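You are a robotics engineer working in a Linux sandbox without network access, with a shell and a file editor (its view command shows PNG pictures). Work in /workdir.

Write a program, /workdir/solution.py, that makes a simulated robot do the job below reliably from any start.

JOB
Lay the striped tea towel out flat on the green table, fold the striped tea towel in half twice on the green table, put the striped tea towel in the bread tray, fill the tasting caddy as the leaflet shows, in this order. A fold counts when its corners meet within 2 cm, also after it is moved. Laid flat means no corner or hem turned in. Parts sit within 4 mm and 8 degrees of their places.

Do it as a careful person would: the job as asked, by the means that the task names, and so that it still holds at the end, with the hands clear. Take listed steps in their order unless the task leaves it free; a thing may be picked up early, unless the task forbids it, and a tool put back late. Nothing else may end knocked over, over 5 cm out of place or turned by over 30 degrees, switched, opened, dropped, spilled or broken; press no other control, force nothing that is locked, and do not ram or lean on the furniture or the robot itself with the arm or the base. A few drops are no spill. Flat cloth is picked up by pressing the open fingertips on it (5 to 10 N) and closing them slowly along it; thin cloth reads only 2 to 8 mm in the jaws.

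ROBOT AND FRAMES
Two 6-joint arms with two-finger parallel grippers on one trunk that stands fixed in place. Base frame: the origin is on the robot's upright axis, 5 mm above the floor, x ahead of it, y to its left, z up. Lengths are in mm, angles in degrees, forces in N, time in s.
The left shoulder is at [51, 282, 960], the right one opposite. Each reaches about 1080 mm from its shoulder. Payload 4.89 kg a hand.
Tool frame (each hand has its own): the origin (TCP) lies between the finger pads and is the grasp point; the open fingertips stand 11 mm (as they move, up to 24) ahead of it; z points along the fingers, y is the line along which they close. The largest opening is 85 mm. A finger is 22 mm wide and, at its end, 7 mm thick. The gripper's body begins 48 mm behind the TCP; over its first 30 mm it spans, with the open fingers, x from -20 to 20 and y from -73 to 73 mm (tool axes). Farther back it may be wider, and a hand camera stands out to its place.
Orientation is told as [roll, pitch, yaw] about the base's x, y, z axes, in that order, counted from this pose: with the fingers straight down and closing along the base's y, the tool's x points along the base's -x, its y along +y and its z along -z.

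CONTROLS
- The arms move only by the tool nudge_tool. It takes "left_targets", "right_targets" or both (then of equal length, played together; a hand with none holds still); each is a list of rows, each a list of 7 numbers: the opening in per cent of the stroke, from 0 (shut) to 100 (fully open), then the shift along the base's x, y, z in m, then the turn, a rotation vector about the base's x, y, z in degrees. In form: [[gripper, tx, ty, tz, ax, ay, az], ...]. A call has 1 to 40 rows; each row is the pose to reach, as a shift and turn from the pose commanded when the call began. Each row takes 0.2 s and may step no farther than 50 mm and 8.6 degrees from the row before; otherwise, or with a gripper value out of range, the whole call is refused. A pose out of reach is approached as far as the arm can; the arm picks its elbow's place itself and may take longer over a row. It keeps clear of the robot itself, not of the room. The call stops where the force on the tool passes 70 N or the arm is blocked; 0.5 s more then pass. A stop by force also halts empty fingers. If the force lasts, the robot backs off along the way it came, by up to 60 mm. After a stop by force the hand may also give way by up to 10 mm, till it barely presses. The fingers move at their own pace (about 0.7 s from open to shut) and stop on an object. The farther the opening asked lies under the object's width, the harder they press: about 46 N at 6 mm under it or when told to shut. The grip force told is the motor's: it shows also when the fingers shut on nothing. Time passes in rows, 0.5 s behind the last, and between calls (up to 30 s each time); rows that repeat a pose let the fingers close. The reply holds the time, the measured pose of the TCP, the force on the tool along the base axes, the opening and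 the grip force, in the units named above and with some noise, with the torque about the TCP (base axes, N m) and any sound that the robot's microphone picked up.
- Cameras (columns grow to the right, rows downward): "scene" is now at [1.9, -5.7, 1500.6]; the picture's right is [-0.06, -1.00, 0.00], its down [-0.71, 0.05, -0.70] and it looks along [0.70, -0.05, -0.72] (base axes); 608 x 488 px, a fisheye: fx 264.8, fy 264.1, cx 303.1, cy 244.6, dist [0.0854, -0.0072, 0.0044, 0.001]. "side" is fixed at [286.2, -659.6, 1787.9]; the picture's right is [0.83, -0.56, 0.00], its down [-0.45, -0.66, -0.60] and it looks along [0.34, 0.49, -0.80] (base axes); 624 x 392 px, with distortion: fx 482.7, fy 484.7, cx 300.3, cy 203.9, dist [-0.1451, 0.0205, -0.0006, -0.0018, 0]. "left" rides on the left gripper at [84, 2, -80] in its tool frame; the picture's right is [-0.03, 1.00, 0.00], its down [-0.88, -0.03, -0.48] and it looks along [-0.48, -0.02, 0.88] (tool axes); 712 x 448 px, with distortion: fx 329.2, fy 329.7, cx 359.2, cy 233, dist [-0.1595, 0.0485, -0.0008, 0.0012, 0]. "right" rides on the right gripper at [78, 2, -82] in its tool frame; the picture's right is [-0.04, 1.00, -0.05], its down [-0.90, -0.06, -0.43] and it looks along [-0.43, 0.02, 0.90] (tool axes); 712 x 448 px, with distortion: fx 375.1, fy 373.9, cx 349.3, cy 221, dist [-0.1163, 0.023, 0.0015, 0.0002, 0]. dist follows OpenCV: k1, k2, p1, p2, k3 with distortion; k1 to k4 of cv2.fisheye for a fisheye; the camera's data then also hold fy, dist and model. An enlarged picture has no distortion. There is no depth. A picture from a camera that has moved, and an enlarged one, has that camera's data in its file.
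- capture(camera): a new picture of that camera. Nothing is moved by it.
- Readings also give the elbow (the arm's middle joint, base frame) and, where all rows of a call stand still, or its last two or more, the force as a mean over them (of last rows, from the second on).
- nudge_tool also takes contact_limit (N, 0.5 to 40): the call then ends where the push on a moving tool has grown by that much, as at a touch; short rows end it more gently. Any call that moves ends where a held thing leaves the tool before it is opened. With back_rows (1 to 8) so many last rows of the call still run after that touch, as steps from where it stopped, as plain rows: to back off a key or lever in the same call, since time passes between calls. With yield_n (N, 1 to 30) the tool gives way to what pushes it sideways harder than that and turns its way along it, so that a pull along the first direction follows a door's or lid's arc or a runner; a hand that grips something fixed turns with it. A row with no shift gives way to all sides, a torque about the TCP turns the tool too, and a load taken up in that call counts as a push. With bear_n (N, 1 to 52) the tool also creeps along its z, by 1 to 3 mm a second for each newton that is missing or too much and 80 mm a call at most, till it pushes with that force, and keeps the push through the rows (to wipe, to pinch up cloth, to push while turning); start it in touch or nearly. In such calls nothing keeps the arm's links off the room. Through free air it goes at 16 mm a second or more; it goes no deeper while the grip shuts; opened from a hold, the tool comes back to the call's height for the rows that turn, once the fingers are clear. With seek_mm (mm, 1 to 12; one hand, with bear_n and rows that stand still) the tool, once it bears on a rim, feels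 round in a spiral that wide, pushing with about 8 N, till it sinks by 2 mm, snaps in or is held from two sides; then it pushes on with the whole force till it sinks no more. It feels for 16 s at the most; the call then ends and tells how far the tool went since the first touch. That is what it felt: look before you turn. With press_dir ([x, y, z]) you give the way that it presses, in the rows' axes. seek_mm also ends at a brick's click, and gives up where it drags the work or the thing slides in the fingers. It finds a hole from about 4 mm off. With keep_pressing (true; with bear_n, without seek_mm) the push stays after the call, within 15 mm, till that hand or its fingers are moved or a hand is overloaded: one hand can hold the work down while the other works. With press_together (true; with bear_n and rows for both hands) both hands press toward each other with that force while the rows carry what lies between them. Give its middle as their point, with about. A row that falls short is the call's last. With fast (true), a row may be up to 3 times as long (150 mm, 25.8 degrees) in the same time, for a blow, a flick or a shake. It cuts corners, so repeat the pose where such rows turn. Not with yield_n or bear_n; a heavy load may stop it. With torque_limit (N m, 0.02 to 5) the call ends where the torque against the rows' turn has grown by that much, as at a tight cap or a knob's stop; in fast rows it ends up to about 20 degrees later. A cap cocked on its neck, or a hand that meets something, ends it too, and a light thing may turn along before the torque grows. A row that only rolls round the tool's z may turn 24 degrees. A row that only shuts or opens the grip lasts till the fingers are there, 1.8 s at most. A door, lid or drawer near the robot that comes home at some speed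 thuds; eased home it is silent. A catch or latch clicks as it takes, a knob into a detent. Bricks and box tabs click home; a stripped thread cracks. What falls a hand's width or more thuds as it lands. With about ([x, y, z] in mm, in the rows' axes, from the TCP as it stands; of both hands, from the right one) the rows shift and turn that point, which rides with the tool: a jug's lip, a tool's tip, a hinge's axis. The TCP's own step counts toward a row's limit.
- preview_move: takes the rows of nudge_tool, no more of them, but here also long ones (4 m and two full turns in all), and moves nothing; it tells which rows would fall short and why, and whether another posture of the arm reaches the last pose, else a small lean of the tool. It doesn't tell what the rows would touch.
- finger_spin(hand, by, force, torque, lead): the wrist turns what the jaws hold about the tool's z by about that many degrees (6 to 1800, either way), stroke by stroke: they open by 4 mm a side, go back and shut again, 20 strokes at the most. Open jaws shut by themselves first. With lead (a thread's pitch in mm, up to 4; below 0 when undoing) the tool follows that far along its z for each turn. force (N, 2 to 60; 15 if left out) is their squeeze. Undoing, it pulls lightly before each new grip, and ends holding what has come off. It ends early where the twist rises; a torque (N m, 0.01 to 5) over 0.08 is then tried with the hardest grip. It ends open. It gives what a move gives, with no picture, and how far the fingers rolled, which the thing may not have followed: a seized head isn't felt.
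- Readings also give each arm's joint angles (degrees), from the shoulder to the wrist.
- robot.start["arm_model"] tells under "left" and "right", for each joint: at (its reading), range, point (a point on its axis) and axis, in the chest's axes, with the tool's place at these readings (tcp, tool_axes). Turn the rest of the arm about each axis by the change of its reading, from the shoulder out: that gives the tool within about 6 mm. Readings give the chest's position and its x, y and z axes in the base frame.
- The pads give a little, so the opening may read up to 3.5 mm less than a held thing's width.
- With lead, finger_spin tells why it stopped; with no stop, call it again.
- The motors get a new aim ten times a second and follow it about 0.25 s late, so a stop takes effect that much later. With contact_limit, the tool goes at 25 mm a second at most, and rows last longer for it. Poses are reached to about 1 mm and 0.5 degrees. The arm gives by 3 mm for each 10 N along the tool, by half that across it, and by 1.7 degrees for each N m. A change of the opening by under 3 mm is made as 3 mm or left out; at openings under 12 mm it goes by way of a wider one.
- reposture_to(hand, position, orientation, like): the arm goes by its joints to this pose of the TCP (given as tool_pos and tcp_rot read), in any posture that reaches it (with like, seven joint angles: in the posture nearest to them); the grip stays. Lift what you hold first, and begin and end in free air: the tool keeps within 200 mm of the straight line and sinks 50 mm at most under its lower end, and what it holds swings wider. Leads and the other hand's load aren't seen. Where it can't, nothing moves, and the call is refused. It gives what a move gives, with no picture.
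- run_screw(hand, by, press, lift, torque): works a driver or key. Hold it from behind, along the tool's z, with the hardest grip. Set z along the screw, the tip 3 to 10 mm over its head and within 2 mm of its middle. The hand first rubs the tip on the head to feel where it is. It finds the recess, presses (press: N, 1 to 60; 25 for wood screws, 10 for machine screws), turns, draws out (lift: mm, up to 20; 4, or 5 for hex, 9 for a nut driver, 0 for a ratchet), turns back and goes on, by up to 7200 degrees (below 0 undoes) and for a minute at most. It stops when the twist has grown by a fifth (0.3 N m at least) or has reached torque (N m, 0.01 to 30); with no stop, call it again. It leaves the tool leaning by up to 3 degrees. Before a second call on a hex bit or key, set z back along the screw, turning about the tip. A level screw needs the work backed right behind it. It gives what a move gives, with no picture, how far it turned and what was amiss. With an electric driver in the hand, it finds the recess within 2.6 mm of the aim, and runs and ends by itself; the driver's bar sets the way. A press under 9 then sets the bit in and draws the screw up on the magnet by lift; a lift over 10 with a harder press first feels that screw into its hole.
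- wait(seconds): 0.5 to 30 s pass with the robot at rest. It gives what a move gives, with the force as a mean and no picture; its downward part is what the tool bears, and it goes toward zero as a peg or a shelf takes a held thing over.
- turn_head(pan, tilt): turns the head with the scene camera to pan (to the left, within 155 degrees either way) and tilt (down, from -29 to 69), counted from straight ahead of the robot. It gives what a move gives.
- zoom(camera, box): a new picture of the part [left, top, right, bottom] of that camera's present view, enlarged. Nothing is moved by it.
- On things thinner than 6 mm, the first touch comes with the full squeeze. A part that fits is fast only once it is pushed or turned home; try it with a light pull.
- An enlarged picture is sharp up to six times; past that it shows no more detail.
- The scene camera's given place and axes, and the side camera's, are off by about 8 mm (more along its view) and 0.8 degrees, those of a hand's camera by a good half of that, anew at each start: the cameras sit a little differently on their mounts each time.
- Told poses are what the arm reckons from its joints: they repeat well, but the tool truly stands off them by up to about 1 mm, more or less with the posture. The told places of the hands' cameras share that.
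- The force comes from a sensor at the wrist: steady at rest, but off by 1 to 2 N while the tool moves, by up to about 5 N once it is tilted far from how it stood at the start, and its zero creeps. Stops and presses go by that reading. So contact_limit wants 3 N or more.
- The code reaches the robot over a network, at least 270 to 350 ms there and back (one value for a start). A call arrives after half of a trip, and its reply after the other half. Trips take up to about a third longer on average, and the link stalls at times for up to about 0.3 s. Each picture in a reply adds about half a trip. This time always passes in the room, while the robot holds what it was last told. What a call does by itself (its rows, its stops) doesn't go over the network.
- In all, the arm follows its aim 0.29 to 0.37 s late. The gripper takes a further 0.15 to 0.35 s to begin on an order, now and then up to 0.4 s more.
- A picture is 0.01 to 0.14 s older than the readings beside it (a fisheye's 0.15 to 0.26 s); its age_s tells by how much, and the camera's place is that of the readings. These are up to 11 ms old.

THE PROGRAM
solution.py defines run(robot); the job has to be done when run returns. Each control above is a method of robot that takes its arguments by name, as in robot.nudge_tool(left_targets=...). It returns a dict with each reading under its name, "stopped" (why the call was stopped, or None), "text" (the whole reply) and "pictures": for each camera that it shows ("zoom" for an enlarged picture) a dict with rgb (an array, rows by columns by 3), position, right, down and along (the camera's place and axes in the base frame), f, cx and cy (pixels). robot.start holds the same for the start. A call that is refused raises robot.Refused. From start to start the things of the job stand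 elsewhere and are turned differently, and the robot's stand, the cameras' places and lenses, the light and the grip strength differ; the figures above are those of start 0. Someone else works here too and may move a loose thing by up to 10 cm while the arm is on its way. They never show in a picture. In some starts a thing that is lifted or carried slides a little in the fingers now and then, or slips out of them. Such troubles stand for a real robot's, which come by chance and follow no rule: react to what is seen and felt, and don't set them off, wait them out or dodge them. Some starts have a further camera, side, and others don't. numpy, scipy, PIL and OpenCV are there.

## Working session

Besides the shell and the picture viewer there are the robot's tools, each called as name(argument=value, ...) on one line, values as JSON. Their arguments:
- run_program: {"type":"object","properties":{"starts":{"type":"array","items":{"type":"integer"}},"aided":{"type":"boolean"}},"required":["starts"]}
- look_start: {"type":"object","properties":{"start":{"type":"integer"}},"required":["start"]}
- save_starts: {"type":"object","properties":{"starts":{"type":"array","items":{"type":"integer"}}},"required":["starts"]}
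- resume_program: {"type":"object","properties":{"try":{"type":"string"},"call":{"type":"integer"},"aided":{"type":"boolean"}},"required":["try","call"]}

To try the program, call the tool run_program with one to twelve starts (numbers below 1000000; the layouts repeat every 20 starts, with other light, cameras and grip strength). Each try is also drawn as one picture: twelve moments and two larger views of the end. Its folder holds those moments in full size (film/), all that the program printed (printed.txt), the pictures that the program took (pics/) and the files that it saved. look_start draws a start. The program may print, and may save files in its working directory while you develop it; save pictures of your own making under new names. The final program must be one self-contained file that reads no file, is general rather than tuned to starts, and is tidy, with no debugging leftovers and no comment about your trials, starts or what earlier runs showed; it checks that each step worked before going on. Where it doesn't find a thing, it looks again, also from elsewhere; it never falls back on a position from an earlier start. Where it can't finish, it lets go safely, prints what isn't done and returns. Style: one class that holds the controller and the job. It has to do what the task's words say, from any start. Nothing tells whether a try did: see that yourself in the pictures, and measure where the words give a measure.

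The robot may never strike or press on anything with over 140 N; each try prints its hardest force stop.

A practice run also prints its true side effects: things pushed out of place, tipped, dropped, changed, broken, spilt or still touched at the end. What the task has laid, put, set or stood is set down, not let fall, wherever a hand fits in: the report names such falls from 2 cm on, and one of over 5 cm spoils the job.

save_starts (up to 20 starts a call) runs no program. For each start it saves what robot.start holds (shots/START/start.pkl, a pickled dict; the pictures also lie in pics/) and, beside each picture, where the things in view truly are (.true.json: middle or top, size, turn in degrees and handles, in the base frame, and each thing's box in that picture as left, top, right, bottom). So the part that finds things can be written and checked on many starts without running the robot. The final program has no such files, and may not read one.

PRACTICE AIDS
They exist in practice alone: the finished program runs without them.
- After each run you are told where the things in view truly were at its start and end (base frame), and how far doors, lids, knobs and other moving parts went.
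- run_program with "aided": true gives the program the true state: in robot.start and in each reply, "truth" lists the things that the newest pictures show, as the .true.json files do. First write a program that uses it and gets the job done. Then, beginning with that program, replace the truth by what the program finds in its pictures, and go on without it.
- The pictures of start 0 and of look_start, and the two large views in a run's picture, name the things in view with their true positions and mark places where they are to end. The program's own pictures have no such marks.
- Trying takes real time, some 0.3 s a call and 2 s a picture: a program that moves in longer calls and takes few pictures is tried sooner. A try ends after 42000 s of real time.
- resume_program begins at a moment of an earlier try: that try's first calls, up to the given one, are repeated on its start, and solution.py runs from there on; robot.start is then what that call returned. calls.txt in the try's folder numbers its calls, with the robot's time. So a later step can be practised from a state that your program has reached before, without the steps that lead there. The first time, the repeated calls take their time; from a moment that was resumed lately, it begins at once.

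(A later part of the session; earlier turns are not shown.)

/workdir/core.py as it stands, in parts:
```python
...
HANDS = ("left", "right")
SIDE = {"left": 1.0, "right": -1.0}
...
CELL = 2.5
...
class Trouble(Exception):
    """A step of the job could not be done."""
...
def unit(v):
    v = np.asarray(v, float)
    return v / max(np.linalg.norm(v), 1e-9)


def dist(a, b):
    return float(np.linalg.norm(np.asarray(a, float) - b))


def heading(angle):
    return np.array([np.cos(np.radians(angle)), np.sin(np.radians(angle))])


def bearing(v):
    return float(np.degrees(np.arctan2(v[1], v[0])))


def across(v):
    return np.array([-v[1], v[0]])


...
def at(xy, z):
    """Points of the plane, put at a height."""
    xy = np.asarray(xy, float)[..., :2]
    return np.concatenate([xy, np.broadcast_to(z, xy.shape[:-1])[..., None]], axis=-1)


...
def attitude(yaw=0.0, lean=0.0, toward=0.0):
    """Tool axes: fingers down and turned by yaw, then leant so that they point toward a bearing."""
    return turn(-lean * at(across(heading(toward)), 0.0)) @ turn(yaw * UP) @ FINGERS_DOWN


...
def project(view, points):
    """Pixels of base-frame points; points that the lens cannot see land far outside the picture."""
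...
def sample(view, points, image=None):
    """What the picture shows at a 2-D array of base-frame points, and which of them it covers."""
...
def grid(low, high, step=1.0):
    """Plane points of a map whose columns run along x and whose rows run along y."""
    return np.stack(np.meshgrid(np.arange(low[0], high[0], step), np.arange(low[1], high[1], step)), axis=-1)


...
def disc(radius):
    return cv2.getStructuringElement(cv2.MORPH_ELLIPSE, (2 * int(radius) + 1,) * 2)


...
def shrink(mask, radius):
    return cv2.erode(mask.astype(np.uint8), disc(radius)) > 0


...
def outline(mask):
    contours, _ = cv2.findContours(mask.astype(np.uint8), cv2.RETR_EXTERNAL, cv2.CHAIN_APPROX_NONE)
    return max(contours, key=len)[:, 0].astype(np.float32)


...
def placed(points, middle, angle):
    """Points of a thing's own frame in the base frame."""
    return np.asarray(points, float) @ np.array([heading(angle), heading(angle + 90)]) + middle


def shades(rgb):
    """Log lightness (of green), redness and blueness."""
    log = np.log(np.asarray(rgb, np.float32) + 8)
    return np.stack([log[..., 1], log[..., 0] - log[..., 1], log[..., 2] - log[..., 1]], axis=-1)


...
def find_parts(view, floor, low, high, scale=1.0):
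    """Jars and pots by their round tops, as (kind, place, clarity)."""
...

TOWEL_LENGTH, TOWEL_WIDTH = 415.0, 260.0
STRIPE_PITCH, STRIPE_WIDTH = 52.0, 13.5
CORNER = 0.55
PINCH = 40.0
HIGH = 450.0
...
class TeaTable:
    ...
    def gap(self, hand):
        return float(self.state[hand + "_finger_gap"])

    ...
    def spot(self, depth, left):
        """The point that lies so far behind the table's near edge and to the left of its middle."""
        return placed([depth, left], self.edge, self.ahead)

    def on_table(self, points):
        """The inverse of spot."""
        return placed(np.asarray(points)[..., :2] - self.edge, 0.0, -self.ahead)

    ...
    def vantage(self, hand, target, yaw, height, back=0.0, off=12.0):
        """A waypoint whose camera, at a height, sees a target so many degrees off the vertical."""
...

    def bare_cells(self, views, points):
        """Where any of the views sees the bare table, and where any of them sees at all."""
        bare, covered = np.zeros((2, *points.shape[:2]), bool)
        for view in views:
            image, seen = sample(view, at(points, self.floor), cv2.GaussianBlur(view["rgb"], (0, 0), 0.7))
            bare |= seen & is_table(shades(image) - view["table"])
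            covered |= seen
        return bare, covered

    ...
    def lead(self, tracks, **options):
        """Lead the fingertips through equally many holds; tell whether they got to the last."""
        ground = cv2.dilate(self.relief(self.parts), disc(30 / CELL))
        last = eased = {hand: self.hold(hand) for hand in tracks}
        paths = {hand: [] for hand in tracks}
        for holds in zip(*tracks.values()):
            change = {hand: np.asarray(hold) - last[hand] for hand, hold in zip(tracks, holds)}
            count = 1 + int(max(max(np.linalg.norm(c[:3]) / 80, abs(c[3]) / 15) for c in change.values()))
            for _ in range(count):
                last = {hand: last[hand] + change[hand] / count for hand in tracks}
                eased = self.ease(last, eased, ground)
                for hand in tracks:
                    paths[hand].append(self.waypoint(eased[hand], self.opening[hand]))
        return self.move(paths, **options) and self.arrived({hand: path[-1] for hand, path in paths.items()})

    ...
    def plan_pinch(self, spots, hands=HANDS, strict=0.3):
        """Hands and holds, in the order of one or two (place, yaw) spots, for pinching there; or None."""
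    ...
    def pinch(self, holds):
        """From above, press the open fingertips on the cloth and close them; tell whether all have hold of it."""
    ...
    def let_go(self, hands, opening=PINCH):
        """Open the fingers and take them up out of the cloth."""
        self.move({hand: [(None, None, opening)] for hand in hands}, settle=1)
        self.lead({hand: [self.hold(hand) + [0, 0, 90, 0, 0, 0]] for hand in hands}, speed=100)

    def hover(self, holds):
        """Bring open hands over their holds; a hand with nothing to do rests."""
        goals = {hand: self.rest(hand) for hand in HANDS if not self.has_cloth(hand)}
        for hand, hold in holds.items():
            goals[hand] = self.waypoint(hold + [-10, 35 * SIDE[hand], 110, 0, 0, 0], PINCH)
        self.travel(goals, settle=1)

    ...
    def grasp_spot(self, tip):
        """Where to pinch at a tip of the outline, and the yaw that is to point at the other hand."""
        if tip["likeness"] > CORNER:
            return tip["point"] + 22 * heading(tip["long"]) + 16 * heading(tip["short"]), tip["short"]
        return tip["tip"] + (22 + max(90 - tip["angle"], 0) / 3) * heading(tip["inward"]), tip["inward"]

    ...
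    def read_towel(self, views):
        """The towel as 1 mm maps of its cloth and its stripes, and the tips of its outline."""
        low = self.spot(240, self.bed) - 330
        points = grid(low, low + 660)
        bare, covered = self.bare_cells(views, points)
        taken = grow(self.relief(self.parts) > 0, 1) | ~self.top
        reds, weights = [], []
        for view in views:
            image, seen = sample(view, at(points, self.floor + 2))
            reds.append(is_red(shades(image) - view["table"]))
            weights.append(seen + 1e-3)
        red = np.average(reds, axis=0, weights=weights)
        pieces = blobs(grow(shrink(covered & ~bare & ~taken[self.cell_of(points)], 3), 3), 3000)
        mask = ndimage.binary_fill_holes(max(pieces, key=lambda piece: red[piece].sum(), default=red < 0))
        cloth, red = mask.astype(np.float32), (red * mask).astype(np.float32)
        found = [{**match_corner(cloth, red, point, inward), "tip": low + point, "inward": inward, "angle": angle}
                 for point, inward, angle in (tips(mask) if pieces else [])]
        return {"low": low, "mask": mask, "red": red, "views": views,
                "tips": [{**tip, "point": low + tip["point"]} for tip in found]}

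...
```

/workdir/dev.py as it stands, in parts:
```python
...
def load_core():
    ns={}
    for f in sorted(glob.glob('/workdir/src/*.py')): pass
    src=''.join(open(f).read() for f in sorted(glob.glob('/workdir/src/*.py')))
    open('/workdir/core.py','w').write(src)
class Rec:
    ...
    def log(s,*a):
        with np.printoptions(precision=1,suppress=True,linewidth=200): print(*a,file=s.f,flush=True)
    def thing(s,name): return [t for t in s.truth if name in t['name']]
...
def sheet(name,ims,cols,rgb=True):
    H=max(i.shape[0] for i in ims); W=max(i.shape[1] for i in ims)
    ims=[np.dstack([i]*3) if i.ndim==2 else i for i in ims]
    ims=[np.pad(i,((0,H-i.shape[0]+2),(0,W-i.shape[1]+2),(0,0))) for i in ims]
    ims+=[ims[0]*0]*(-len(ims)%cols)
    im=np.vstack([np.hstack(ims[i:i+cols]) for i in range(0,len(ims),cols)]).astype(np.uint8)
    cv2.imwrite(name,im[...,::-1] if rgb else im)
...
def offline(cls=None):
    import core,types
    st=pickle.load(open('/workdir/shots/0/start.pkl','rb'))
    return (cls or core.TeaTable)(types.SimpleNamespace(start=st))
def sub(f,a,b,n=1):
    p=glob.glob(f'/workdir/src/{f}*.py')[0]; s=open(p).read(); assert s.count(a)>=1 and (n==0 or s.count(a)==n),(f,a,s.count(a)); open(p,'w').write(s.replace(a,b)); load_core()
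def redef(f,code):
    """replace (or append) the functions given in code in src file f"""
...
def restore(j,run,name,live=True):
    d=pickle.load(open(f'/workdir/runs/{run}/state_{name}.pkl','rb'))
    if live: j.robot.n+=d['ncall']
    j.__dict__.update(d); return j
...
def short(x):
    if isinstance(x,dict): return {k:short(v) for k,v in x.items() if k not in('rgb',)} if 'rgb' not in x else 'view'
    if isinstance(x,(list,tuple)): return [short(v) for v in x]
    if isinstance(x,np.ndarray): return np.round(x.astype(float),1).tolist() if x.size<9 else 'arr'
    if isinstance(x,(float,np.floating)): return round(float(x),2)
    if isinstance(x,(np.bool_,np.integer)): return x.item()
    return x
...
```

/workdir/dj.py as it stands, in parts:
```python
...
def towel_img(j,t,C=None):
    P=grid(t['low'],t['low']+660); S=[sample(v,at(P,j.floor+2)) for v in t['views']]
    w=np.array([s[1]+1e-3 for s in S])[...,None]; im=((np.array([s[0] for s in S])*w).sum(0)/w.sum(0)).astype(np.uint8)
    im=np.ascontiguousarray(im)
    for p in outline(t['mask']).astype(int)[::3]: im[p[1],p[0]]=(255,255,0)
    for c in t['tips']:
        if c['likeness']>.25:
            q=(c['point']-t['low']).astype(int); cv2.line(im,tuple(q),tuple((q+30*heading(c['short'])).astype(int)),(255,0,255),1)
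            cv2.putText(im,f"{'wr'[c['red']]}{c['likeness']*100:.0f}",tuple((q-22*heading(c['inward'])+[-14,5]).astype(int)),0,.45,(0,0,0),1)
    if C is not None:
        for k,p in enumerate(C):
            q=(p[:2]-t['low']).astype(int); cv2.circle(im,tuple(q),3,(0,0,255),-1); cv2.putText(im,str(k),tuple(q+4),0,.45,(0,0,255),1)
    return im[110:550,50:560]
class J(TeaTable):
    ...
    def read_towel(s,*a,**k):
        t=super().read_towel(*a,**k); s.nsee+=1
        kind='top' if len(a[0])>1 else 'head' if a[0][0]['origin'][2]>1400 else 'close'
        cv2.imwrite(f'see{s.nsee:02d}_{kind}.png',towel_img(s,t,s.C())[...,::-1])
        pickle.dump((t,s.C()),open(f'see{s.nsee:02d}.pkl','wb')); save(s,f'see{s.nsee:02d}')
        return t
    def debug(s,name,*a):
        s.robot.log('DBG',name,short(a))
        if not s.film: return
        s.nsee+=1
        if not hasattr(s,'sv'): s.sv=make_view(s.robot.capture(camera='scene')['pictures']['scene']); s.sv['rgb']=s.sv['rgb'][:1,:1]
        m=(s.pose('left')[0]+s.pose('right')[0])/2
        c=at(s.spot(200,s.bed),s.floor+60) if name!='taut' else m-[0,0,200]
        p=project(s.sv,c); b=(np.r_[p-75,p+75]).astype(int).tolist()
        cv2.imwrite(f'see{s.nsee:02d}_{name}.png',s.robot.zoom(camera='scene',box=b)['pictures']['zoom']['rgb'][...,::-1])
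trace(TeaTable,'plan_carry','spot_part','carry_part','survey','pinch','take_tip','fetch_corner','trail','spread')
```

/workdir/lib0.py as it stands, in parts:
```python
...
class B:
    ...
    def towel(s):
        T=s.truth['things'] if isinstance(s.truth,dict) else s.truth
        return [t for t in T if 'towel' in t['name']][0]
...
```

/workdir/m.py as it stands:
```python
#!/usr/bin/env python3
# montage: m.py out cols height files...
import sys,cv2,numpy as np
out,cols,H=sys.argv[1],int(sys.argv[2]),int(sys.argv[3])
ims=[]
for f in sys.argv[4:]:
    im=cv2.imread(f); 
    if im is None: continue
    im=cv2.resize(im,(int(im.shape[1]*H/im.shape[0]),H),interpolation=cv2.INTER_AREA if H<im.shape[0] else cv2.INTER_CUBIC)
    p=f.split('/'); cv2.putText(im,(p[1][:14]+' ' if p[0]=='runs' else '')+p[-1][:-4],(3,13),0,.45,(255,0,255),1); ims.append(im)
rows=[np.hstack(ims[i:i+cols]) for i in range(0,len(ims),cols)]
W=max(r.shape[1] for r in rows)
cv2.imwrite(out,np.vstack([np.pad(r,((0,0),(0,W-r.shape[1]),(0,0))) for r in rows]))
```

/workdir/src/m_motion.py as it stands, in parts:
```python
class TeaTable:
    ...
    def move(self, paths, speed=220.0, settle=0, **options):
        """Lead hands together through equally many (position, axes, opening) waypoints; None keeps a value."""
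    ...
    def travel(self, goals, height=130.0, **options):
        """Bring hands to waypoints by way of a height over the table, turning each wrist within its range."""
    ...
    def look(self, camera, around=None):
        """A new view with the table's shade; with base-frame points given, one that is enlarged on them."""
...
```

View /workdir/v/a.png

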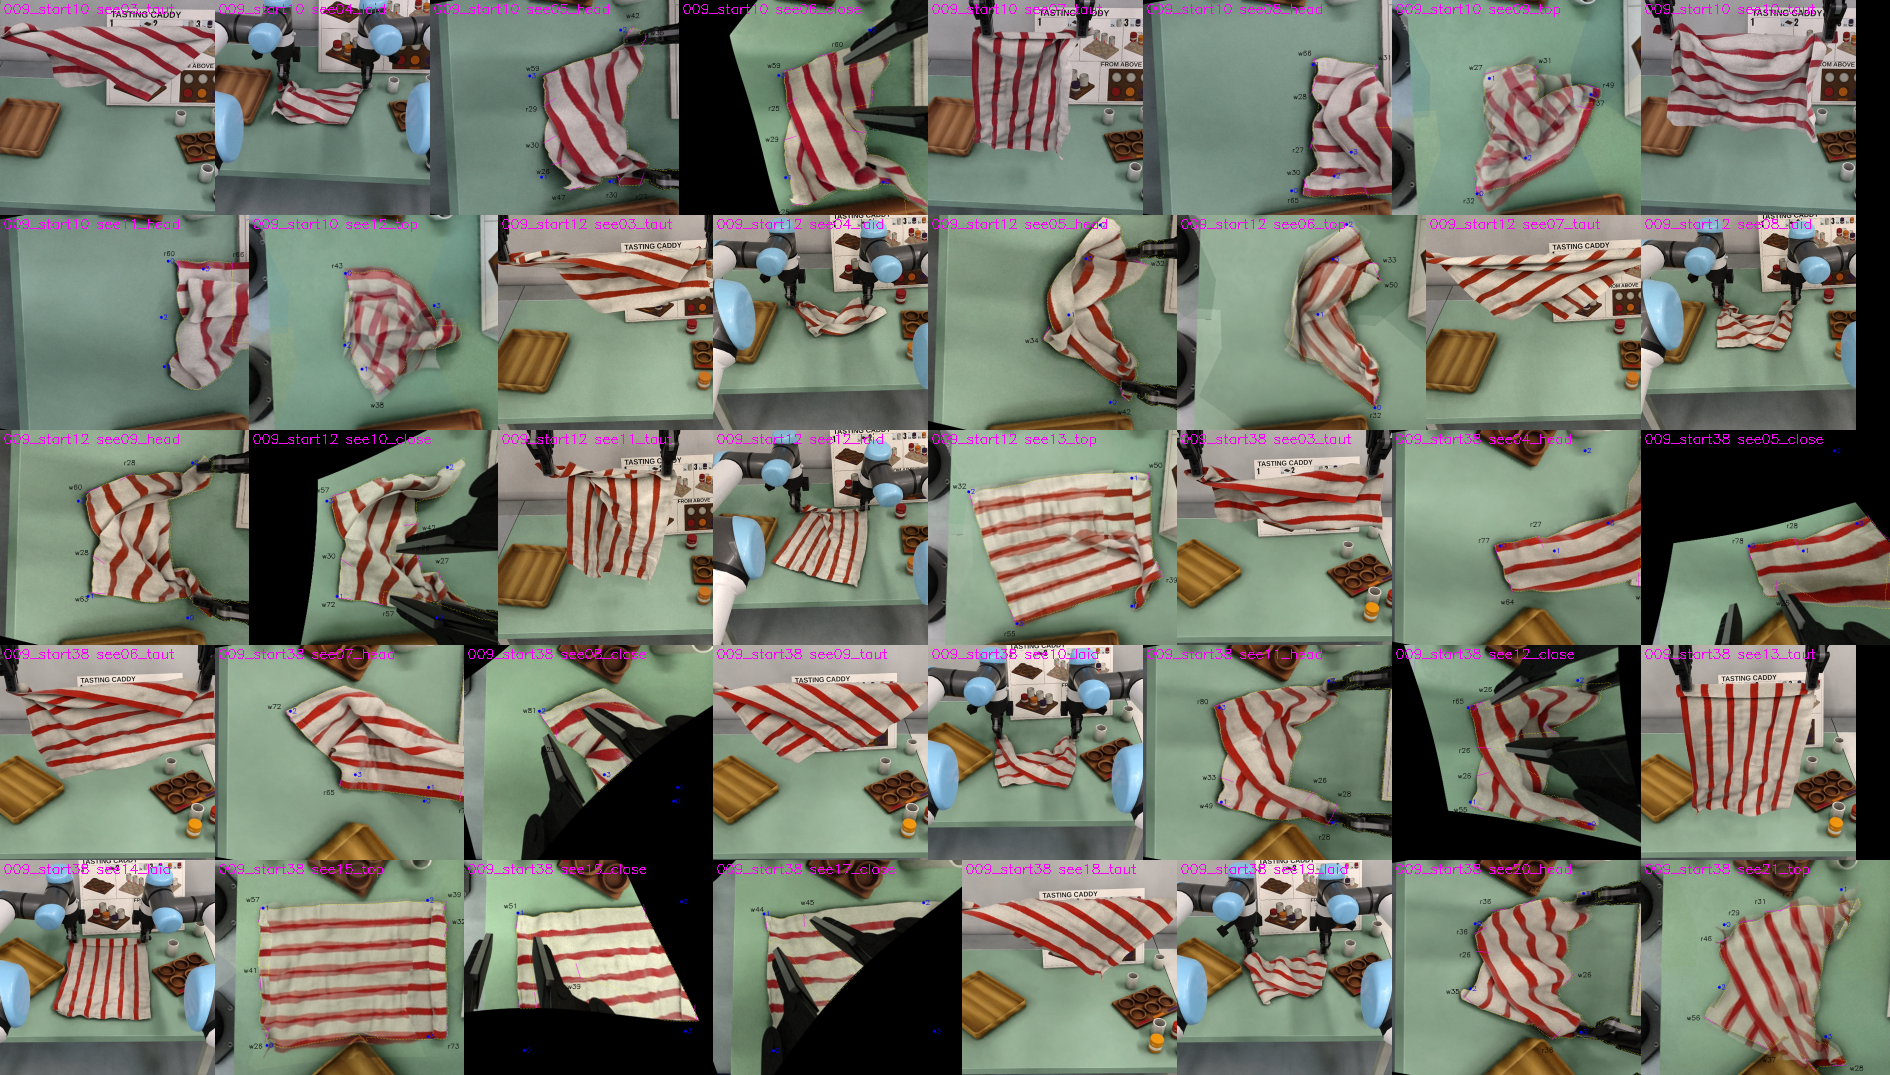

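```bash
cd /workdir && rm -f v/*.png; python3 m.py v/a.png 3 520 runs/009_start38/see1[345]*.png runs/009_start27/see1[678]*.png; grep -h -B1 "STATE see15" runs/009_start38/log.txt | cut -c1-200;  grep -h -B1 "STATE see18" runs/009_start27/log.txt | cut -c1-200; grep -h -A2 "DBG taut .244" runs/009_start38/log.txt | cut -c1-200; grep -h -A1 "DBG taut .258" runs/009_start27/log.txt | cut -c1-200;  grep -h -A1 "DBG taut .236" runs/009_start12/log.txt | cut -c1-200
```

```text
#109 capture t=None real=1131 right pic39 TRUE [[642, 162, 767], [634, -119, 748], [971, -135, 768], [972, 144, 757]] open 0.84 top 771.0
STATE see15 call 109
#141 capture t=None real=1466 right pic46 TRUE [[661, -97, 736], [778, -174, 764], [951, -283, 746], [963, 2, 735]] open 0.56 top 769.0
STATE see18 call 141
DBG taut [244.5, {'right': {'likeness': 0.81, 'twist': 0.1}, 'left': {'likeness': 0.65, 'twist': -0.09}}]
#101 zoom t=None real=1051 scene pic36 TRUE [[634, 148, 835], [657, -109, 840], [635, -143, 1203], [633, 142, 1181]] open 0.07 top 1209.0
#102 nudge_tool t=306.2 real=1074 L[19] [513.6, 118.7, 921.4] [0, 0, -89] F[0.6, 0.5, 0.2] g2.4 R[19] [518.9, -125.8, 920.9] [0, 0, 91] F[-0.2, 0.2, 0.8] g2.4 
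DBG taut [258.02, {'left': {'likeness': 0.73, 'twist': 0.13}, 'right': {'likeness': 0.79, 'twist': 0.14}}]
#133 zoom t=None real=1377 scene pic43 TRUE [[713, -90, 851], [615, -128, 980], [651, -258, 1180], [678, 34, 1178]] open 0.14 top 1197.0
DBG taut [236.72, {'right': {'likeness': 0.72, 'twist': 0.08}, 'left': {'likeness': 0.55, 'twist': 0.0}}]
#89 zoom t=None real=720 scene pic34 TRUE [[632, 232, 1208], [626, -49, 1179], [665, -10, 824], [657, 216, 911]] open 0.1 top 1214.0
```

View /workdir/v/a.png

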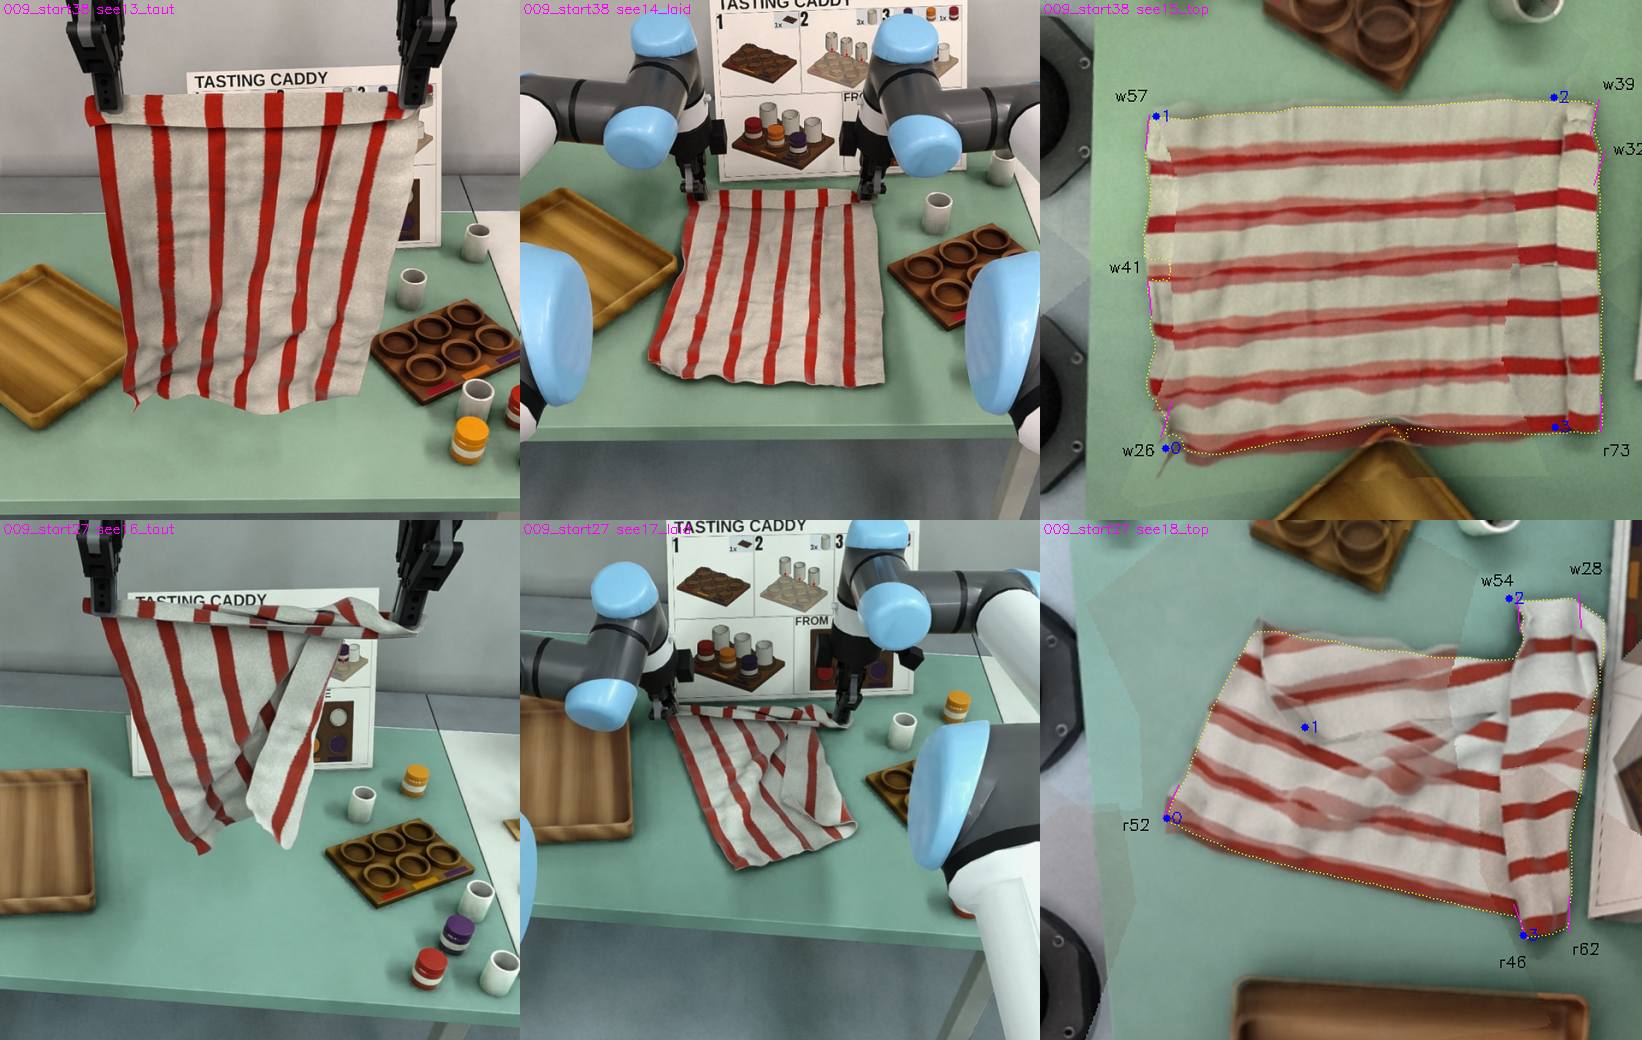

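```bash
cd /workdir && rm -f v/*.png; python3 - <<'E'
from dj import *
t,C=pickle.load(open('runs/009_start38/see15.pkl','rb')); j=restore(offline(),'009_start38','see15',False)
print(short(j.mount),j.floor)
for r in('008_start38','007_start38'): print(short(restore(offline(),r,'survey',False).mount))
ims=[]
for v in t['views']:
    im=v['rgb'].copy(); im[v['hidden']>0,2]=200
    for p in project(v,C): cv2.circle(im,tuple(p.astype(int)),2,(0,0,255),-1)
    ims.append(im)
sheet('v/a.png',ims,2)
E
```

```text
{'left': [-2.2, 0.9, 5.9, 0.3, 0.7, 0.5], 'right': [-1.6, -6.1, -0.1, 0.1, -0.1, -0.0], 'scene': [0.0, 0.0, 0.0, 0.0, 0.0, 0.0]} 747.22
{'left': [-2.4, 1.6, 5.4, 0.3, 0.6, 0.5], 'right': [-1.6, -6.0, 0.1, 0.0, -0.0, -0.0], 'scene': [0.0, 0.0, 0.0, 0.0, 0.0, 0.0]}
{'left': [-2.6, 0.7, 6.3, 0.3, 0.6, 0.5], 'right': [-1.8, -6.3, 0.7, 0.0, -0.1, 0.0], 'scene': [0.0, 0.0, 0.0, 0.0, 0.0, 0.0]}
```

View /workdir/v/a.png

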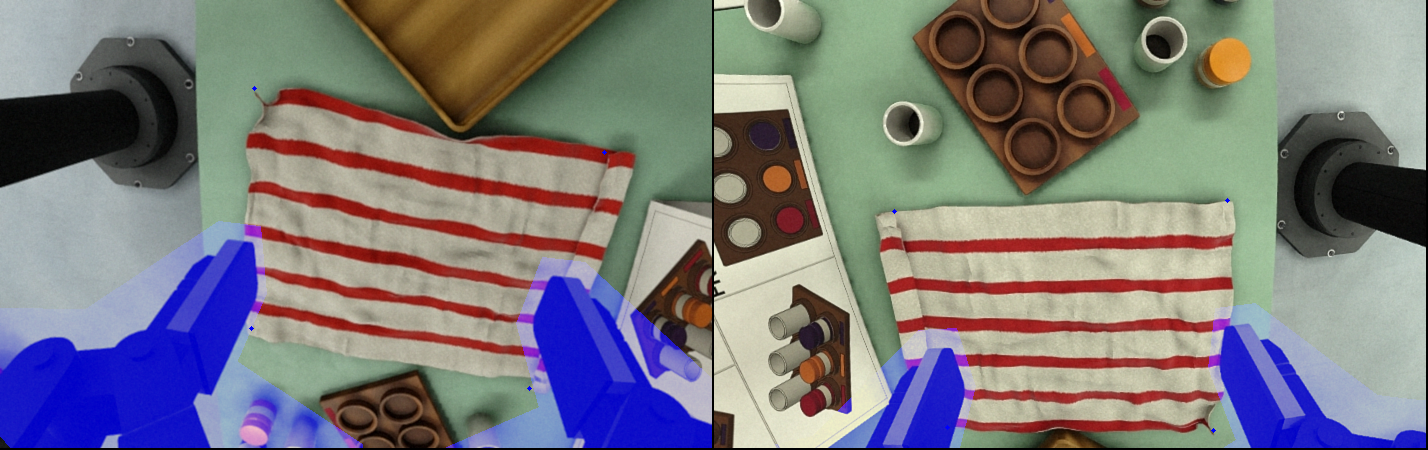

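```bash
cd /workdir && rm -f v/*.png; python3 - <<'E'
from dj import *
def height(j,t):
    P=grid(t['low'],t['low']+660); m=shrink(t['mask'],8); best=[]
    for z in range(-12,16):
        S=[sample(v,at(P,j.floor+z)) for v in t['views']]; k=m&S[0][1]&S[1][1]
        a,b=(shades(s[0])[...,1][k] for s in S); best.append((np.corrcoef(a,b)[0,1],z))
    return short(max(best))
for run,n in(('009_start38','15'),('009_start27','18'),('009_start12','13'),('008_start27','03')):
    t,C=pickle.load(open(f'runs/{run}/see{n}.pkl','rb')); j=restore(offline(),run,'see'+n,False); print(run,height(j,t),j.floor)
j=restore(offline(),'009_start38','see15',False)
ims=[]
for n in('02','15','21'):
    t,C=pickle.load(open(f'runs/009_start38/see{n}.pkl','rb'))
    print(short(t['views'][0]['origin']),short(find_parts(t['views'][1],j.floor,np.array([560,-400]),np.array([1050,0])))[:3])
    for v in t['views']: ims.append(sample(v,at(grid((780,110),(880,210),.5),j.floor+30))[0])
t,C=pickle.load(open(f'runs/009_start38/see15.pkl','rb'))
for c in C[[0,1,3]]:
    for v in t['views']: im=np.ascontiguousarray(sample(v,at(grid(c[:2]-50,c[:2]+50,.5),c[2]))[0]); cv2.circle(im,(100,100),2,(0,0,255),-1); ims.append(im)
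sheet('v/a.png',ims,6)
E
```

```text
009_start38 [0.82, 10] 747.22
009_start27 [0.58, 9] 730.465
009_start12 [0.79, 9] 739.035
008_start27 [0.52, 10] 730.475
[769.6, 186.8, 1120.7] [['pot', [705.6, -268.4], 1.0], ['orange', [646.9, -251.5], 0.99], ['pot', [935.6, -217.8], 1.0]]
[769.9, 187.8, 1121.1] [['pot', [705.7, -268.4], 1.0], ['orange', [648.0, -250.4], 0.99], ['pot', [935.6, -217.8], 1.0]]
[769.5, 187.5, 1120.6] [['pot', [705.7, -268.3], 1.0], ['orange', [647.0, -252.4], 0.96], ['pot', [935.7, -217.8], 1.0]]
```

View /workdir/v/a.png

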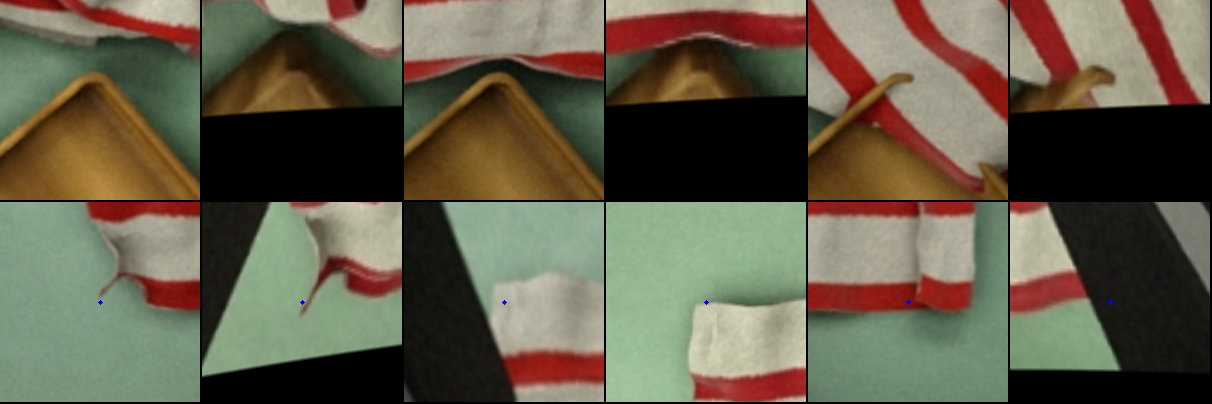

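```bash
cd /workdir && python3 - <<'E'
from dev import *
sub('d_','415.0, 260.0','415.0, 285.0'); sub('d_','52.0, 13.5','47.5, 13.0')
sub('d_','CORNER = 0.55\n','NAP = 8.0\nCORNER = 0.55\n')
sub('n_','def bare_cells(self, views, points):','def bare_cells(self, views, points, height=0.0):')
sub('n_','image, seen = sample(view, at(points, self.floor), cv2','image, seen = sample(view, at(points, self.floor + height), cv2')
sub('r_','self.bare_cells(views, points)','self.bare_cells(views, points, NAP)')
sub('r_','self.floor + 2))','self.floor + NAP))')
sub('r_','22 * heading(tip["long"]) + 16 * heading','26 * heading(tip["long"]) + 20 * heading')
sub('r_','(22 + max(90','(26 + max(90')
sub('q_','35 * SIDE[hand], 110,','35 * SIDE[hand], 125,')
redef('r_','''
    def see_towel(self, depth=210.0):
        """Look down on the bed with both hands."""
        middle = self.spot(depth, self.bed)
        self.travel({hand: (*self.vantage(hand, middle, self.ahead - SIDE[hand] * 90, 390, 8, 26)[:2], 14.0)
                     for hand in HANDS}, settle=2)
        return self.read_towel([self.look(hand) for hand in HANDS])
''')
redef('d_','''
def quadrangle(mask):
    """The corners of the four straight lines that an outline follows best."""
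    line = outline(mask)
    corners = cv2.boxPoints(cv2.minAreaRect(line)).astype(float)
    for _ in range(2):
        sides = []
        for a, b in zip(corners, np.roll(corners, -1, axis=0)):
            along, off = placed(line - a, 0.0, -bearing(b - a)).T
            near = line[(abs(along / dist(a, b) - 0.5) < 0.45) & (abs(off) < 40)]
            sides.append(cv2.fitLine(near if len(near) > 5 else np.float32([a, b]), cv2.DIST_L1, 0, 0.01, 0.001)[:, 0])
        normals = [np.array([across(side[:2]) for side in pair]) for pair in zip(np.roll(sides, 1, axis=0), sides)]
        corners = np.array([np.linalg.lstsq(n, [n[0] @ a[2:], n[1] @ b[2:]], rcond=None)[0]
                            for n, a, b in zip(normals, np.roll(sides, 1, axis=0), sides)], float)
    return corners
''')
open('src/s_fold.py','w').write('''
    # ------------------------------------------------------------ folding

    def corners_of(self, towel):
        """The corners of the towel's outline: near left, near right, far right, far left."""
        corners = towel["low"] + quadrangle(towel["mask"])
        return np.array(sorted(corners, key=lambda p: (bearing(p - corners.mean(axis=0)) - self.ahead - 90) % 360))

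    def fold(self, starts, ends, inset=26.0, tilt=50.0, beyond=0.0, drop=8.0):
        """Pinch two corners and lay them on two others."""
        ways = [unit(end - start) for start, end in zip(starts, ends)]
        spots = [(start + inset * way + 20 * unit(other - start), bearing(other - start))
                 for start, other, way in zip(starts, starts[::-1], ways)]
        holds = self.plan_pinch(spots)
        if not holds:
            raise Trouble("the towel's corners are out of reach")
        self.hover(holds)
        if not self.pinch(holds):
            self.let_go(HANDS)
            return False
        tracks = {}
        for (hand, hold), end, other, way in zip(holds.items(), ends, ends[::-1], ways):
            goal = np.array([*end + (beyond - inset) * way + 20 * unit(other - end), drop, hold[3], *-tilt * way])
            rise = dist(goal[:2], hold[:2]) * np.eye(6)[2]
            tracks[hand] = [hold + share * (goal - hold) + height * rise
                            for share, height in ((0.03, 0.07), (0.38, 0.34), (0.62, 0.34), (0.95, 0.07), (1, 0))]
        self.lead({hand: tracks[hand][:2] for hand in HANDS}, speed=90)
        self.debug("up")
        self.lead({hand: tracks[hand][2:] for hand in HANDS}, speed=90, settle=1)
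        self.debug("down")
        self.move({hand: [(None, None, 26.0)] for hand in HANDS}, settle=1)
        self.lead({hand: [self.hold(hand) + [*45 * way, 6, 0, 0, 0], self.hold(hand) + [*55 * way, 70, 0, 0, 0]]
                   for hand, way in zip(holds, ways)}, speed=70)
        return True
''')
load_core()
s=open('dj.py').read()
s=s.replace('j.floor+2','j.floor+NAP')
s+='''
def resume(robot,run,name,call,cls=None):
    r=Rec(robot); j=(cls or J)(r); keep={k:getattr(j,k) for k in('state','aim','opening')}
    restore(j,run,name,False); j.__dict__.update(keep); r.n+=call; j.nsee=0
    j.opening={h:0.0 if j.gap(h)<10 else j.gap(h) for h in HANDS}
    return r,j
'''
open('dj.py','w').write(s)
E
grep -h -B1 "DBG laid .244" runs/009_start38/log.txt | cut -c1-150; sed -n 102,105p runs/009_start38/calls.txt | cut -c1-100
cat > solution.py <<'E'
import sys
sys.path.insert(0,'/workdir')
from dj import *
def run(robot):
    r,j=resume(robot,'009_start38','see12',103)
    way=heading(j.ahead)
    j.lead({h:[j.hold(h)+[*-25*way+[0,-8],-5,0,0,0]] for h in HANDS},speed=60)
    j.move({h:[(None,None,26.)] for h in HANDS},settle=1)
    j.lead({h:[j.hold(h)+[*55*way,0,0,0,0],j.hold(h)+[*55*way,70,0,0,0]] for h in HANDS},speed=50)
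    t=j.see_towel(); c=j.corners_of(t); r.log('RECT',c.round().tolist())
    j.fold(c[[3,2]],c[[0,1]])
    t=j.see_towel(150); c=j.corners_of(t); r.log('RECT',c.round().tolist())
    j.fold(c[[1,2]],c[[0,3]],tilt=40,drop=12)
    t=j.see_towel(150); c=j.corners_of(t); r.log('RECT',c.round().tolist())
E
```

```text
#103 nudge_tool t=312.7 real=1107 L[27] [982.6, 129.5, 783.7] [13, -4, -90] F[0.3, 0.3, 0.2] g2.4 R[27] [987.1, -119.0, 782.9] [-15, -5, 92] F[-0.6, 0
DBG laid [244.5]
102 306.2 s nudge_tool
103 312.7 s nudge_tool
104 313.1 s zoom
105 315.3 s nudge_tool
```

resume_program(try="009_start38", call=103, aided=true)

```text
start 38: the program ran to its end; ended at 389 s after 32 calls; force stops 0; side effects: none; picture: runs/010_start38/film.png
truly, at the start (base frame, mm): striped tea towel middle [777.0, 68.0, 767.0], its own corners [[897.0, 78.0, 748.0], [808.0, 113.0, 748.0], [634.0, 13.0, 748.0], [756.0, 102.0, 796.0]], 20% lying open; green table top [875.0, 84.0, 747.0], turned -89.0 degrees; bread tray top [832.0, 305.0, 752.0], turned -40.0 degrees; strawberry jam jar middle [769.0, -78.0, 770.0], turned -179.0 degrees; spoon pot middle [978.0, -132.0, 773.0], turned -140.0 degrees; marmalade jar middle [649.0, -251.0, 770.0], turned 150.0 degrees; spoon pot middle [934.0, -218.0, 773.0], turned -142.0 degrees; blueberry jam jar middle [634.0, -329.0, 770.0], turned -149.0 degrees; spoon pot middle [1053.0, -334.0, 773.0], turned -164.0 degrees; plain mini bagel middle [635.0, -407.0, 758.0], turned -106.0 degrees
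truly, at the end (base frame, mm): striped tea towel middle [717.0, 93.0, 757.0], its own corners [[627.0, 147.0, 758.0], [772.0, -3.0, 748.0], [585.0, 133.0, 778.0], [605.0, 143.0, 748.0]], 27% lying open; green table top [875.0, 84.0, 747.0], turned -89.0 degrees; bread tray top [846.0, 339.0, 752.0], turned -42.0 degrees; strawberry jam jar middle [704.0, -327.0, 770.0], turned 164.0 degrees; spoon pot middle [707.0, -268.0, 773.0], turned 175.0 degrees; marmalade jar middle [649.0, -251.0, 770.0], turned 150.0 degrees; spoon pot middle [934.0, -218.0, 773.0], turned -142.0 degrees; blueberry jam jar middle [634.0, -329.0, 770.0], turned -149.0 degrees; spoon pot middle [1053.0, -334.0, 773.0], turned -164.0 degrees; tasting caddy middle [829.0, -254.0, 759.0], turned -59.0 degrees; bread tray middle [846.0, 339.0, 762.0], turned -42.0 degrees; plain mini bagel middle [635.0, -407.0, 758.0], turned -106.0 degrees; dowel middle [923.0, -453.0, 822.0], turned 174.0 degrees
```

```bash
cd /workdir; rm -f v/*.png; python3 m.py v/a.png 4 380 runs/010_start38/see*.png; grep -h "RECT\|right pic\|zoom\|bear_n\|TXT\|STOP" runs/010_start38/log.txt | sed 's/t=None real=//; s/nudge_tool//' | cut -c1-175
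```

```text
#111 capture 37 right pic1 TRUE [[648, 144, 766], [648, -134, 748], [986, -142, 763], [975, 138, 751]] open 0.85 top 767.0
RECT [[641.0, 144.0], [643.0, -136.0], [1016.0, -142.0], [1011.0, 144.0]]
#114  t=338.2 real=83 L[8] [981.0, 131.0, 774.2] [0, -22, -59] F[-1.3, 0.1, 6.9] g3.6 R[8] [986.1, -129.0, 774.5] [0, -22, 61] F[-2.0, -0.1, 7.4] g2.4 {'bear_n': 7, 'press_dir
#116 zoom 104 scene pic2 TRUE [[655, 145, 767], [678, -134, 748], [854, -139, 865], [855, 133, 880]] open 0.55 top 888.0
#118 zoom 129 scene pic3 TRUE [[628, 142, 766], [685, -133, 748], [653, -133, 765], [649, 128, 780]] open 0.42 top 789.0
#123 capture 151 right pic5 TRUE [[618, 140, 762], [685, -134, 748], [649, -136, 750], [600, 129, 748]] open 0.47 top 778.0
RECT [[593.0, 135.0], [668.0, -138.0], [853.0, -107.0], [795.0, 185.0]]
#126  t=370.9 real=194 L[8] [824.1, -86.3, 775.0] [0, 12, -171] F[0.1, -0.9, 6.3] g2.9 R[8] [671.8, -110.4, 776.2] [0, -22, 9] F[-0.8, 0.1, 7.3] g1.7 {'bear_n': 7, 'press_dir'
#128 zoom 214 scene pic6 TRUE [[630, 145, 763], [747, -109, 748], [633, -36, 847], [611, 136, 748]] open 0.38 top 848.0
#130 zoom 241 scene pic7 TRUE [[627, 147, 758], [770, -2, 748], [598, 122, 783], [606, 143, 748]] open 0.26 top 789.0
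#135 capture 267 right pic9 TRUE [[627, 147, 758], [772, -3, 748], [585, 133, 778], [605, 143, 748]] open 0.27 top 789.0
RECT [[588.0, 140.0], [598.0, 13.0], [828.0, 31.0], [803.0, 178.0]]
```

View /workdir/v/a.png

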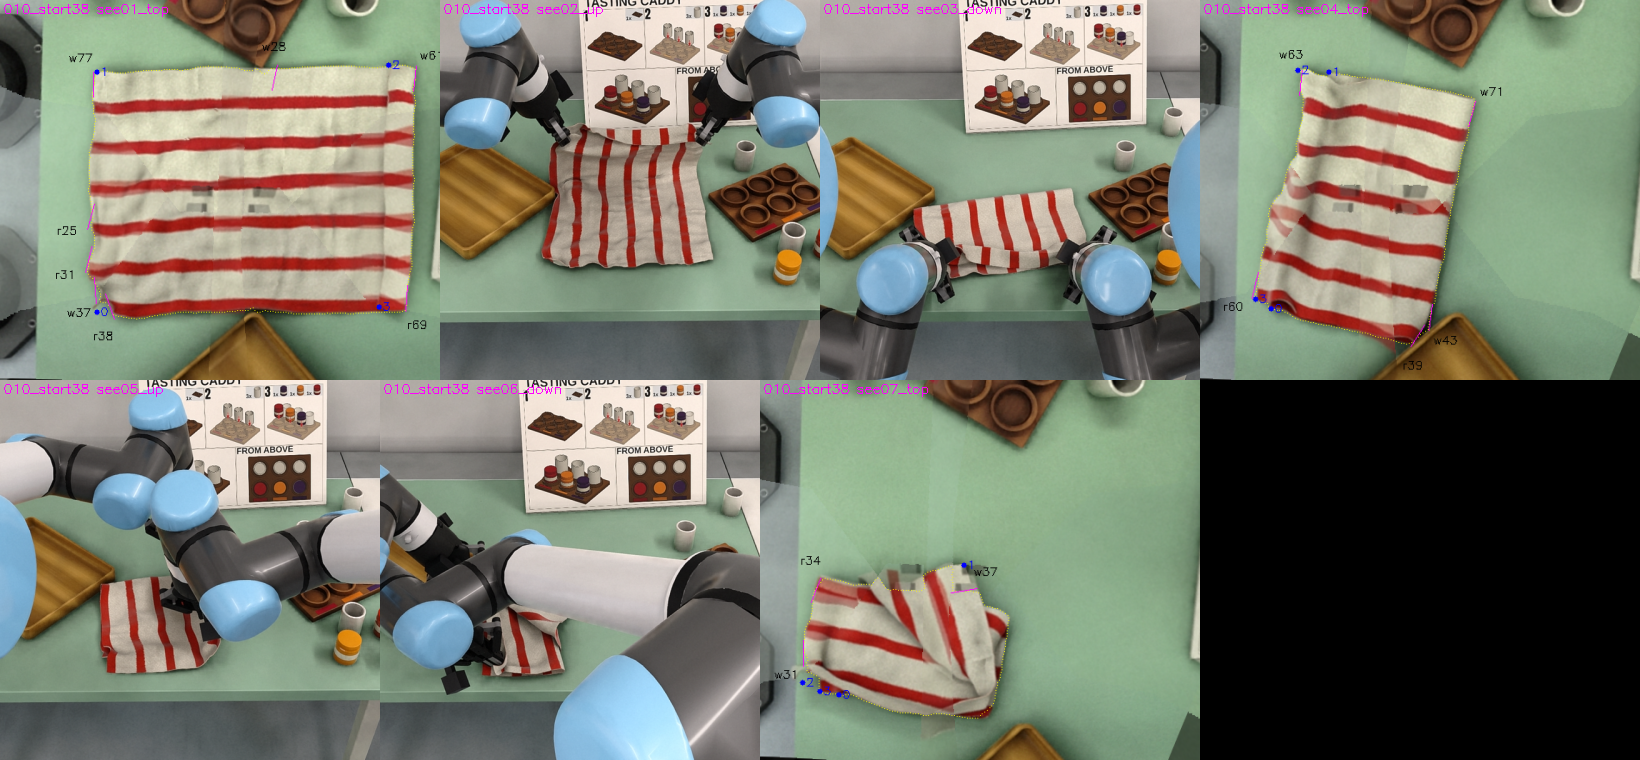

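```bash
cd /workdir && python3 - <<'E'
from dev import *
sub('q_','''disc(30 / CELL))
''','''disc(30 / CELL))
        ground[self.on_table(self.cells)[..., 0] < -45] = -500
''')
s=open('dj.py').read()
s+='''
def variant():
    for k in range(20):
        try: os.mkdir(f'/workdir/var/{k}'); print('variant',k); return k
        except FileExistsError: pass
def tc(j):
    C=j.C(); return np.c_[j.on_table(C),C[:,2]-j.floor].round().astype(int).tolist()
'''
s=s.replace("        return t\n","        s.robot.log('TC',kind,tc(s) if s.C() is not None else None,s.C() is not None and [s.robot.thing('towel')[0][k] for k in('lies_open','top_z')])\n        return t\n")
s=s.replace("['rgb'][...,::-1])\ntrace","['rgb'][...,::-1])\n        if s.C() is not None: s.robot.log('TC',name,tc(s))\ntrace")
open('dj.py','w').write(s)
E
mkdir -p var; rm -rf var/*
cat > solution.py <<'E'
import sys
sys.path.insert(0,'/workdir')
from dj import *
def run(robot):
    v=variant()
    r,j=resume(robot,'009_start38','see12',103)
    way=heading(j.ahead); j.bed-=8
    def H(h,d,z,span,lean=0): return np.array([*j.spot(d,j.bed+SIDE[h]*span/2),z,j.ahead-SIDE[h]*90,*lean*way])
    def go(*S,**o): return j.lead({h:[H(h,*s) for s in S] for h in HANDS},**o)
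    def grip(o,**k): j.move({h:[(None,None,o)] for h in HANDS},**k)
    if v==0:
        go((390,45,244),speed=60); grip(75,settle=5); j.debug('open'); j.let_go(HANDS,75)
        t=j.see_towel(); c=j.corners_of(t)
        spots=[(a+30*way+22*unit(b-a),bearing(b-a)) for a,b in (c[:2],c[1::-1])]
        holds=j.plan_pinch(spots); j.hover(holds); j.pinch(holds); s=dist(spots[0][0],spots[1][0])
        go((110,60,s),(250,280,s,20),(370,420,s,45),speed=100,settle=5); j.debug('taut')
        go((400,410,s,45),speed=50,settle=4)
        go((385,385,s,45),(300,345,s,35),(160,200,s,10),(20,40,s),(5,5,s),speed=100); j.debug('laid')
        j.let_go(HANDS); j.see_towel()
    if v==1:
        go((300,200,244),(70,450,244),(-70,450,244),(-60,150,244),(40,75,244),(200,40,244),(317,10,244),speed=150)
        j.let_go(HANDS); t=j.see_towel(); C=np.array(tc(j)); j.bed=C[:2,1].mean(); s=abs(C[0,1]-C[1,1])-30
        go((-80,120,s,45),(-70,-40,s,85)); grip(60.)
        R={h:attitude(j.ahead-SIDE[h]*90,85,j.ahead) for h in HANDS}
        j.move({h:[(at(j.spot(-3,j.bed+SIDE[h]*s/2),j.floor+1)-24*R[h][:,2],R[h],60.)] for h in HANDS},speed=60); j.debug('at')
        j.robot.capture(camera='left'); grip(0.,settle=2); j.robot.capture(camera='left')
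        go((0,80,s,60),(70,450,s),speed=150,settle=3); j.debug('taut')
        go((-70,450,s),(-60,150,s),(40,75,s),(200,40,s),(380,6,s),speed=140); j.debug('laid')
        j.let_go(HANDS); j.see_towel()
    if v==2:
        go((390,8,244),speed=60)
        j.lead({h:[j.hold(h)+[0,0,0,SIDE[h]*80,0,0]] for h in HANDS}); j.debug('turned')
        j.let_go(HANDS); j.see_towel()
E
```

```text
(no output)
```

resume_program(try="009_start38", call=103, aided=true)

```text
start 38: the program ran to its end; ended at 368 s after 23 calls; force stops 0; side effects: none; picture: runs/011_start38/film.png
truly, at the start (base frame, mm): striped tea towel middle [777.0, 68.0, 767.0], its own corners [[897.0, 78.0, 748.0], [808.0, 113.0, 748.0], [634.0, 13.0, 748.0], [756.0, 102.0, 796.0]], 20% lying open; green table top [875.0, 84.0, 747.0], turned -89.0 degrees; bread tray top [832.0, 305.0, 752.0], turned -40.0 degrees; strawberry jam jar middle [769.0, -78.0, 770.0], turned -179.0 degrees; spoon pot middle [978.0, -132.0, 773.0], turned -140.0 degrees; marmalade jar middle [649.0, -251.0, 770.0], turned 150.0 degrees; spoon pot middle [934.0, -218.0, 773.0], turned -142.0 degrees; blueberry jam jar middle [634.0, -329.0, 770.0], turned -149.0 degrees; spoon pot middle [1053.0, -334.0, 773.0], turned -164.0 degrees; plain mini bagel middle [635.0, -407.0, 758.0], turned -106.0 degrees
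truly, at the end (base frame, mm): striped tea towel middle [716.0, -18.0, 743.0], its own corners [[579.0, 120.0, 680.0], [572.0, -156.0, 684.0], [913.0, -159.0, 756.0], [910.0, 120.0, 751.0]], 82% lying open; green table top [875.0, 84.0, 747.0], turned -89.0 degrees; bread tray top [832.0, 305.0, 752.0], turned -40.0 degrees; strawberry jam jar middle [704.0, -327.0, 770.0], turned 164.0 degrees; spoon pot middle [707.0, -268.0, 773.0], turned 175.0 degrees; marmalade jar middle [649.0, -251.0, 770.0], turned 150.0 degrees; spoon pot middle [934.0, -218.0, 773.0], turned -142.0 degrees; blueberry jam jar middle [634.0, -329.0, 770.0], turned -149.0 degrees; spoon pot middle [1053.0, -334.0, 773.0], turned -164.0 degrees; tasting caddy middle [829.0, -254.0, 759.0], turned -59.0 degrees; bread tray middle [832.0, 305.0, 762.0], turned -40.0 degrees; leaflet middle [1146.0, -82.0, 871.0], turned -84.0 degrees; dowel middle [923.0, -453.0, 822.0], turned 174.0 degrees; plain mini bagel middle [635.0, -407.0, 758.0], turned -106.0 degrees; dowel middle [915.0, -498.0, 822.0], turned 174.0 degrees
variant 0
```

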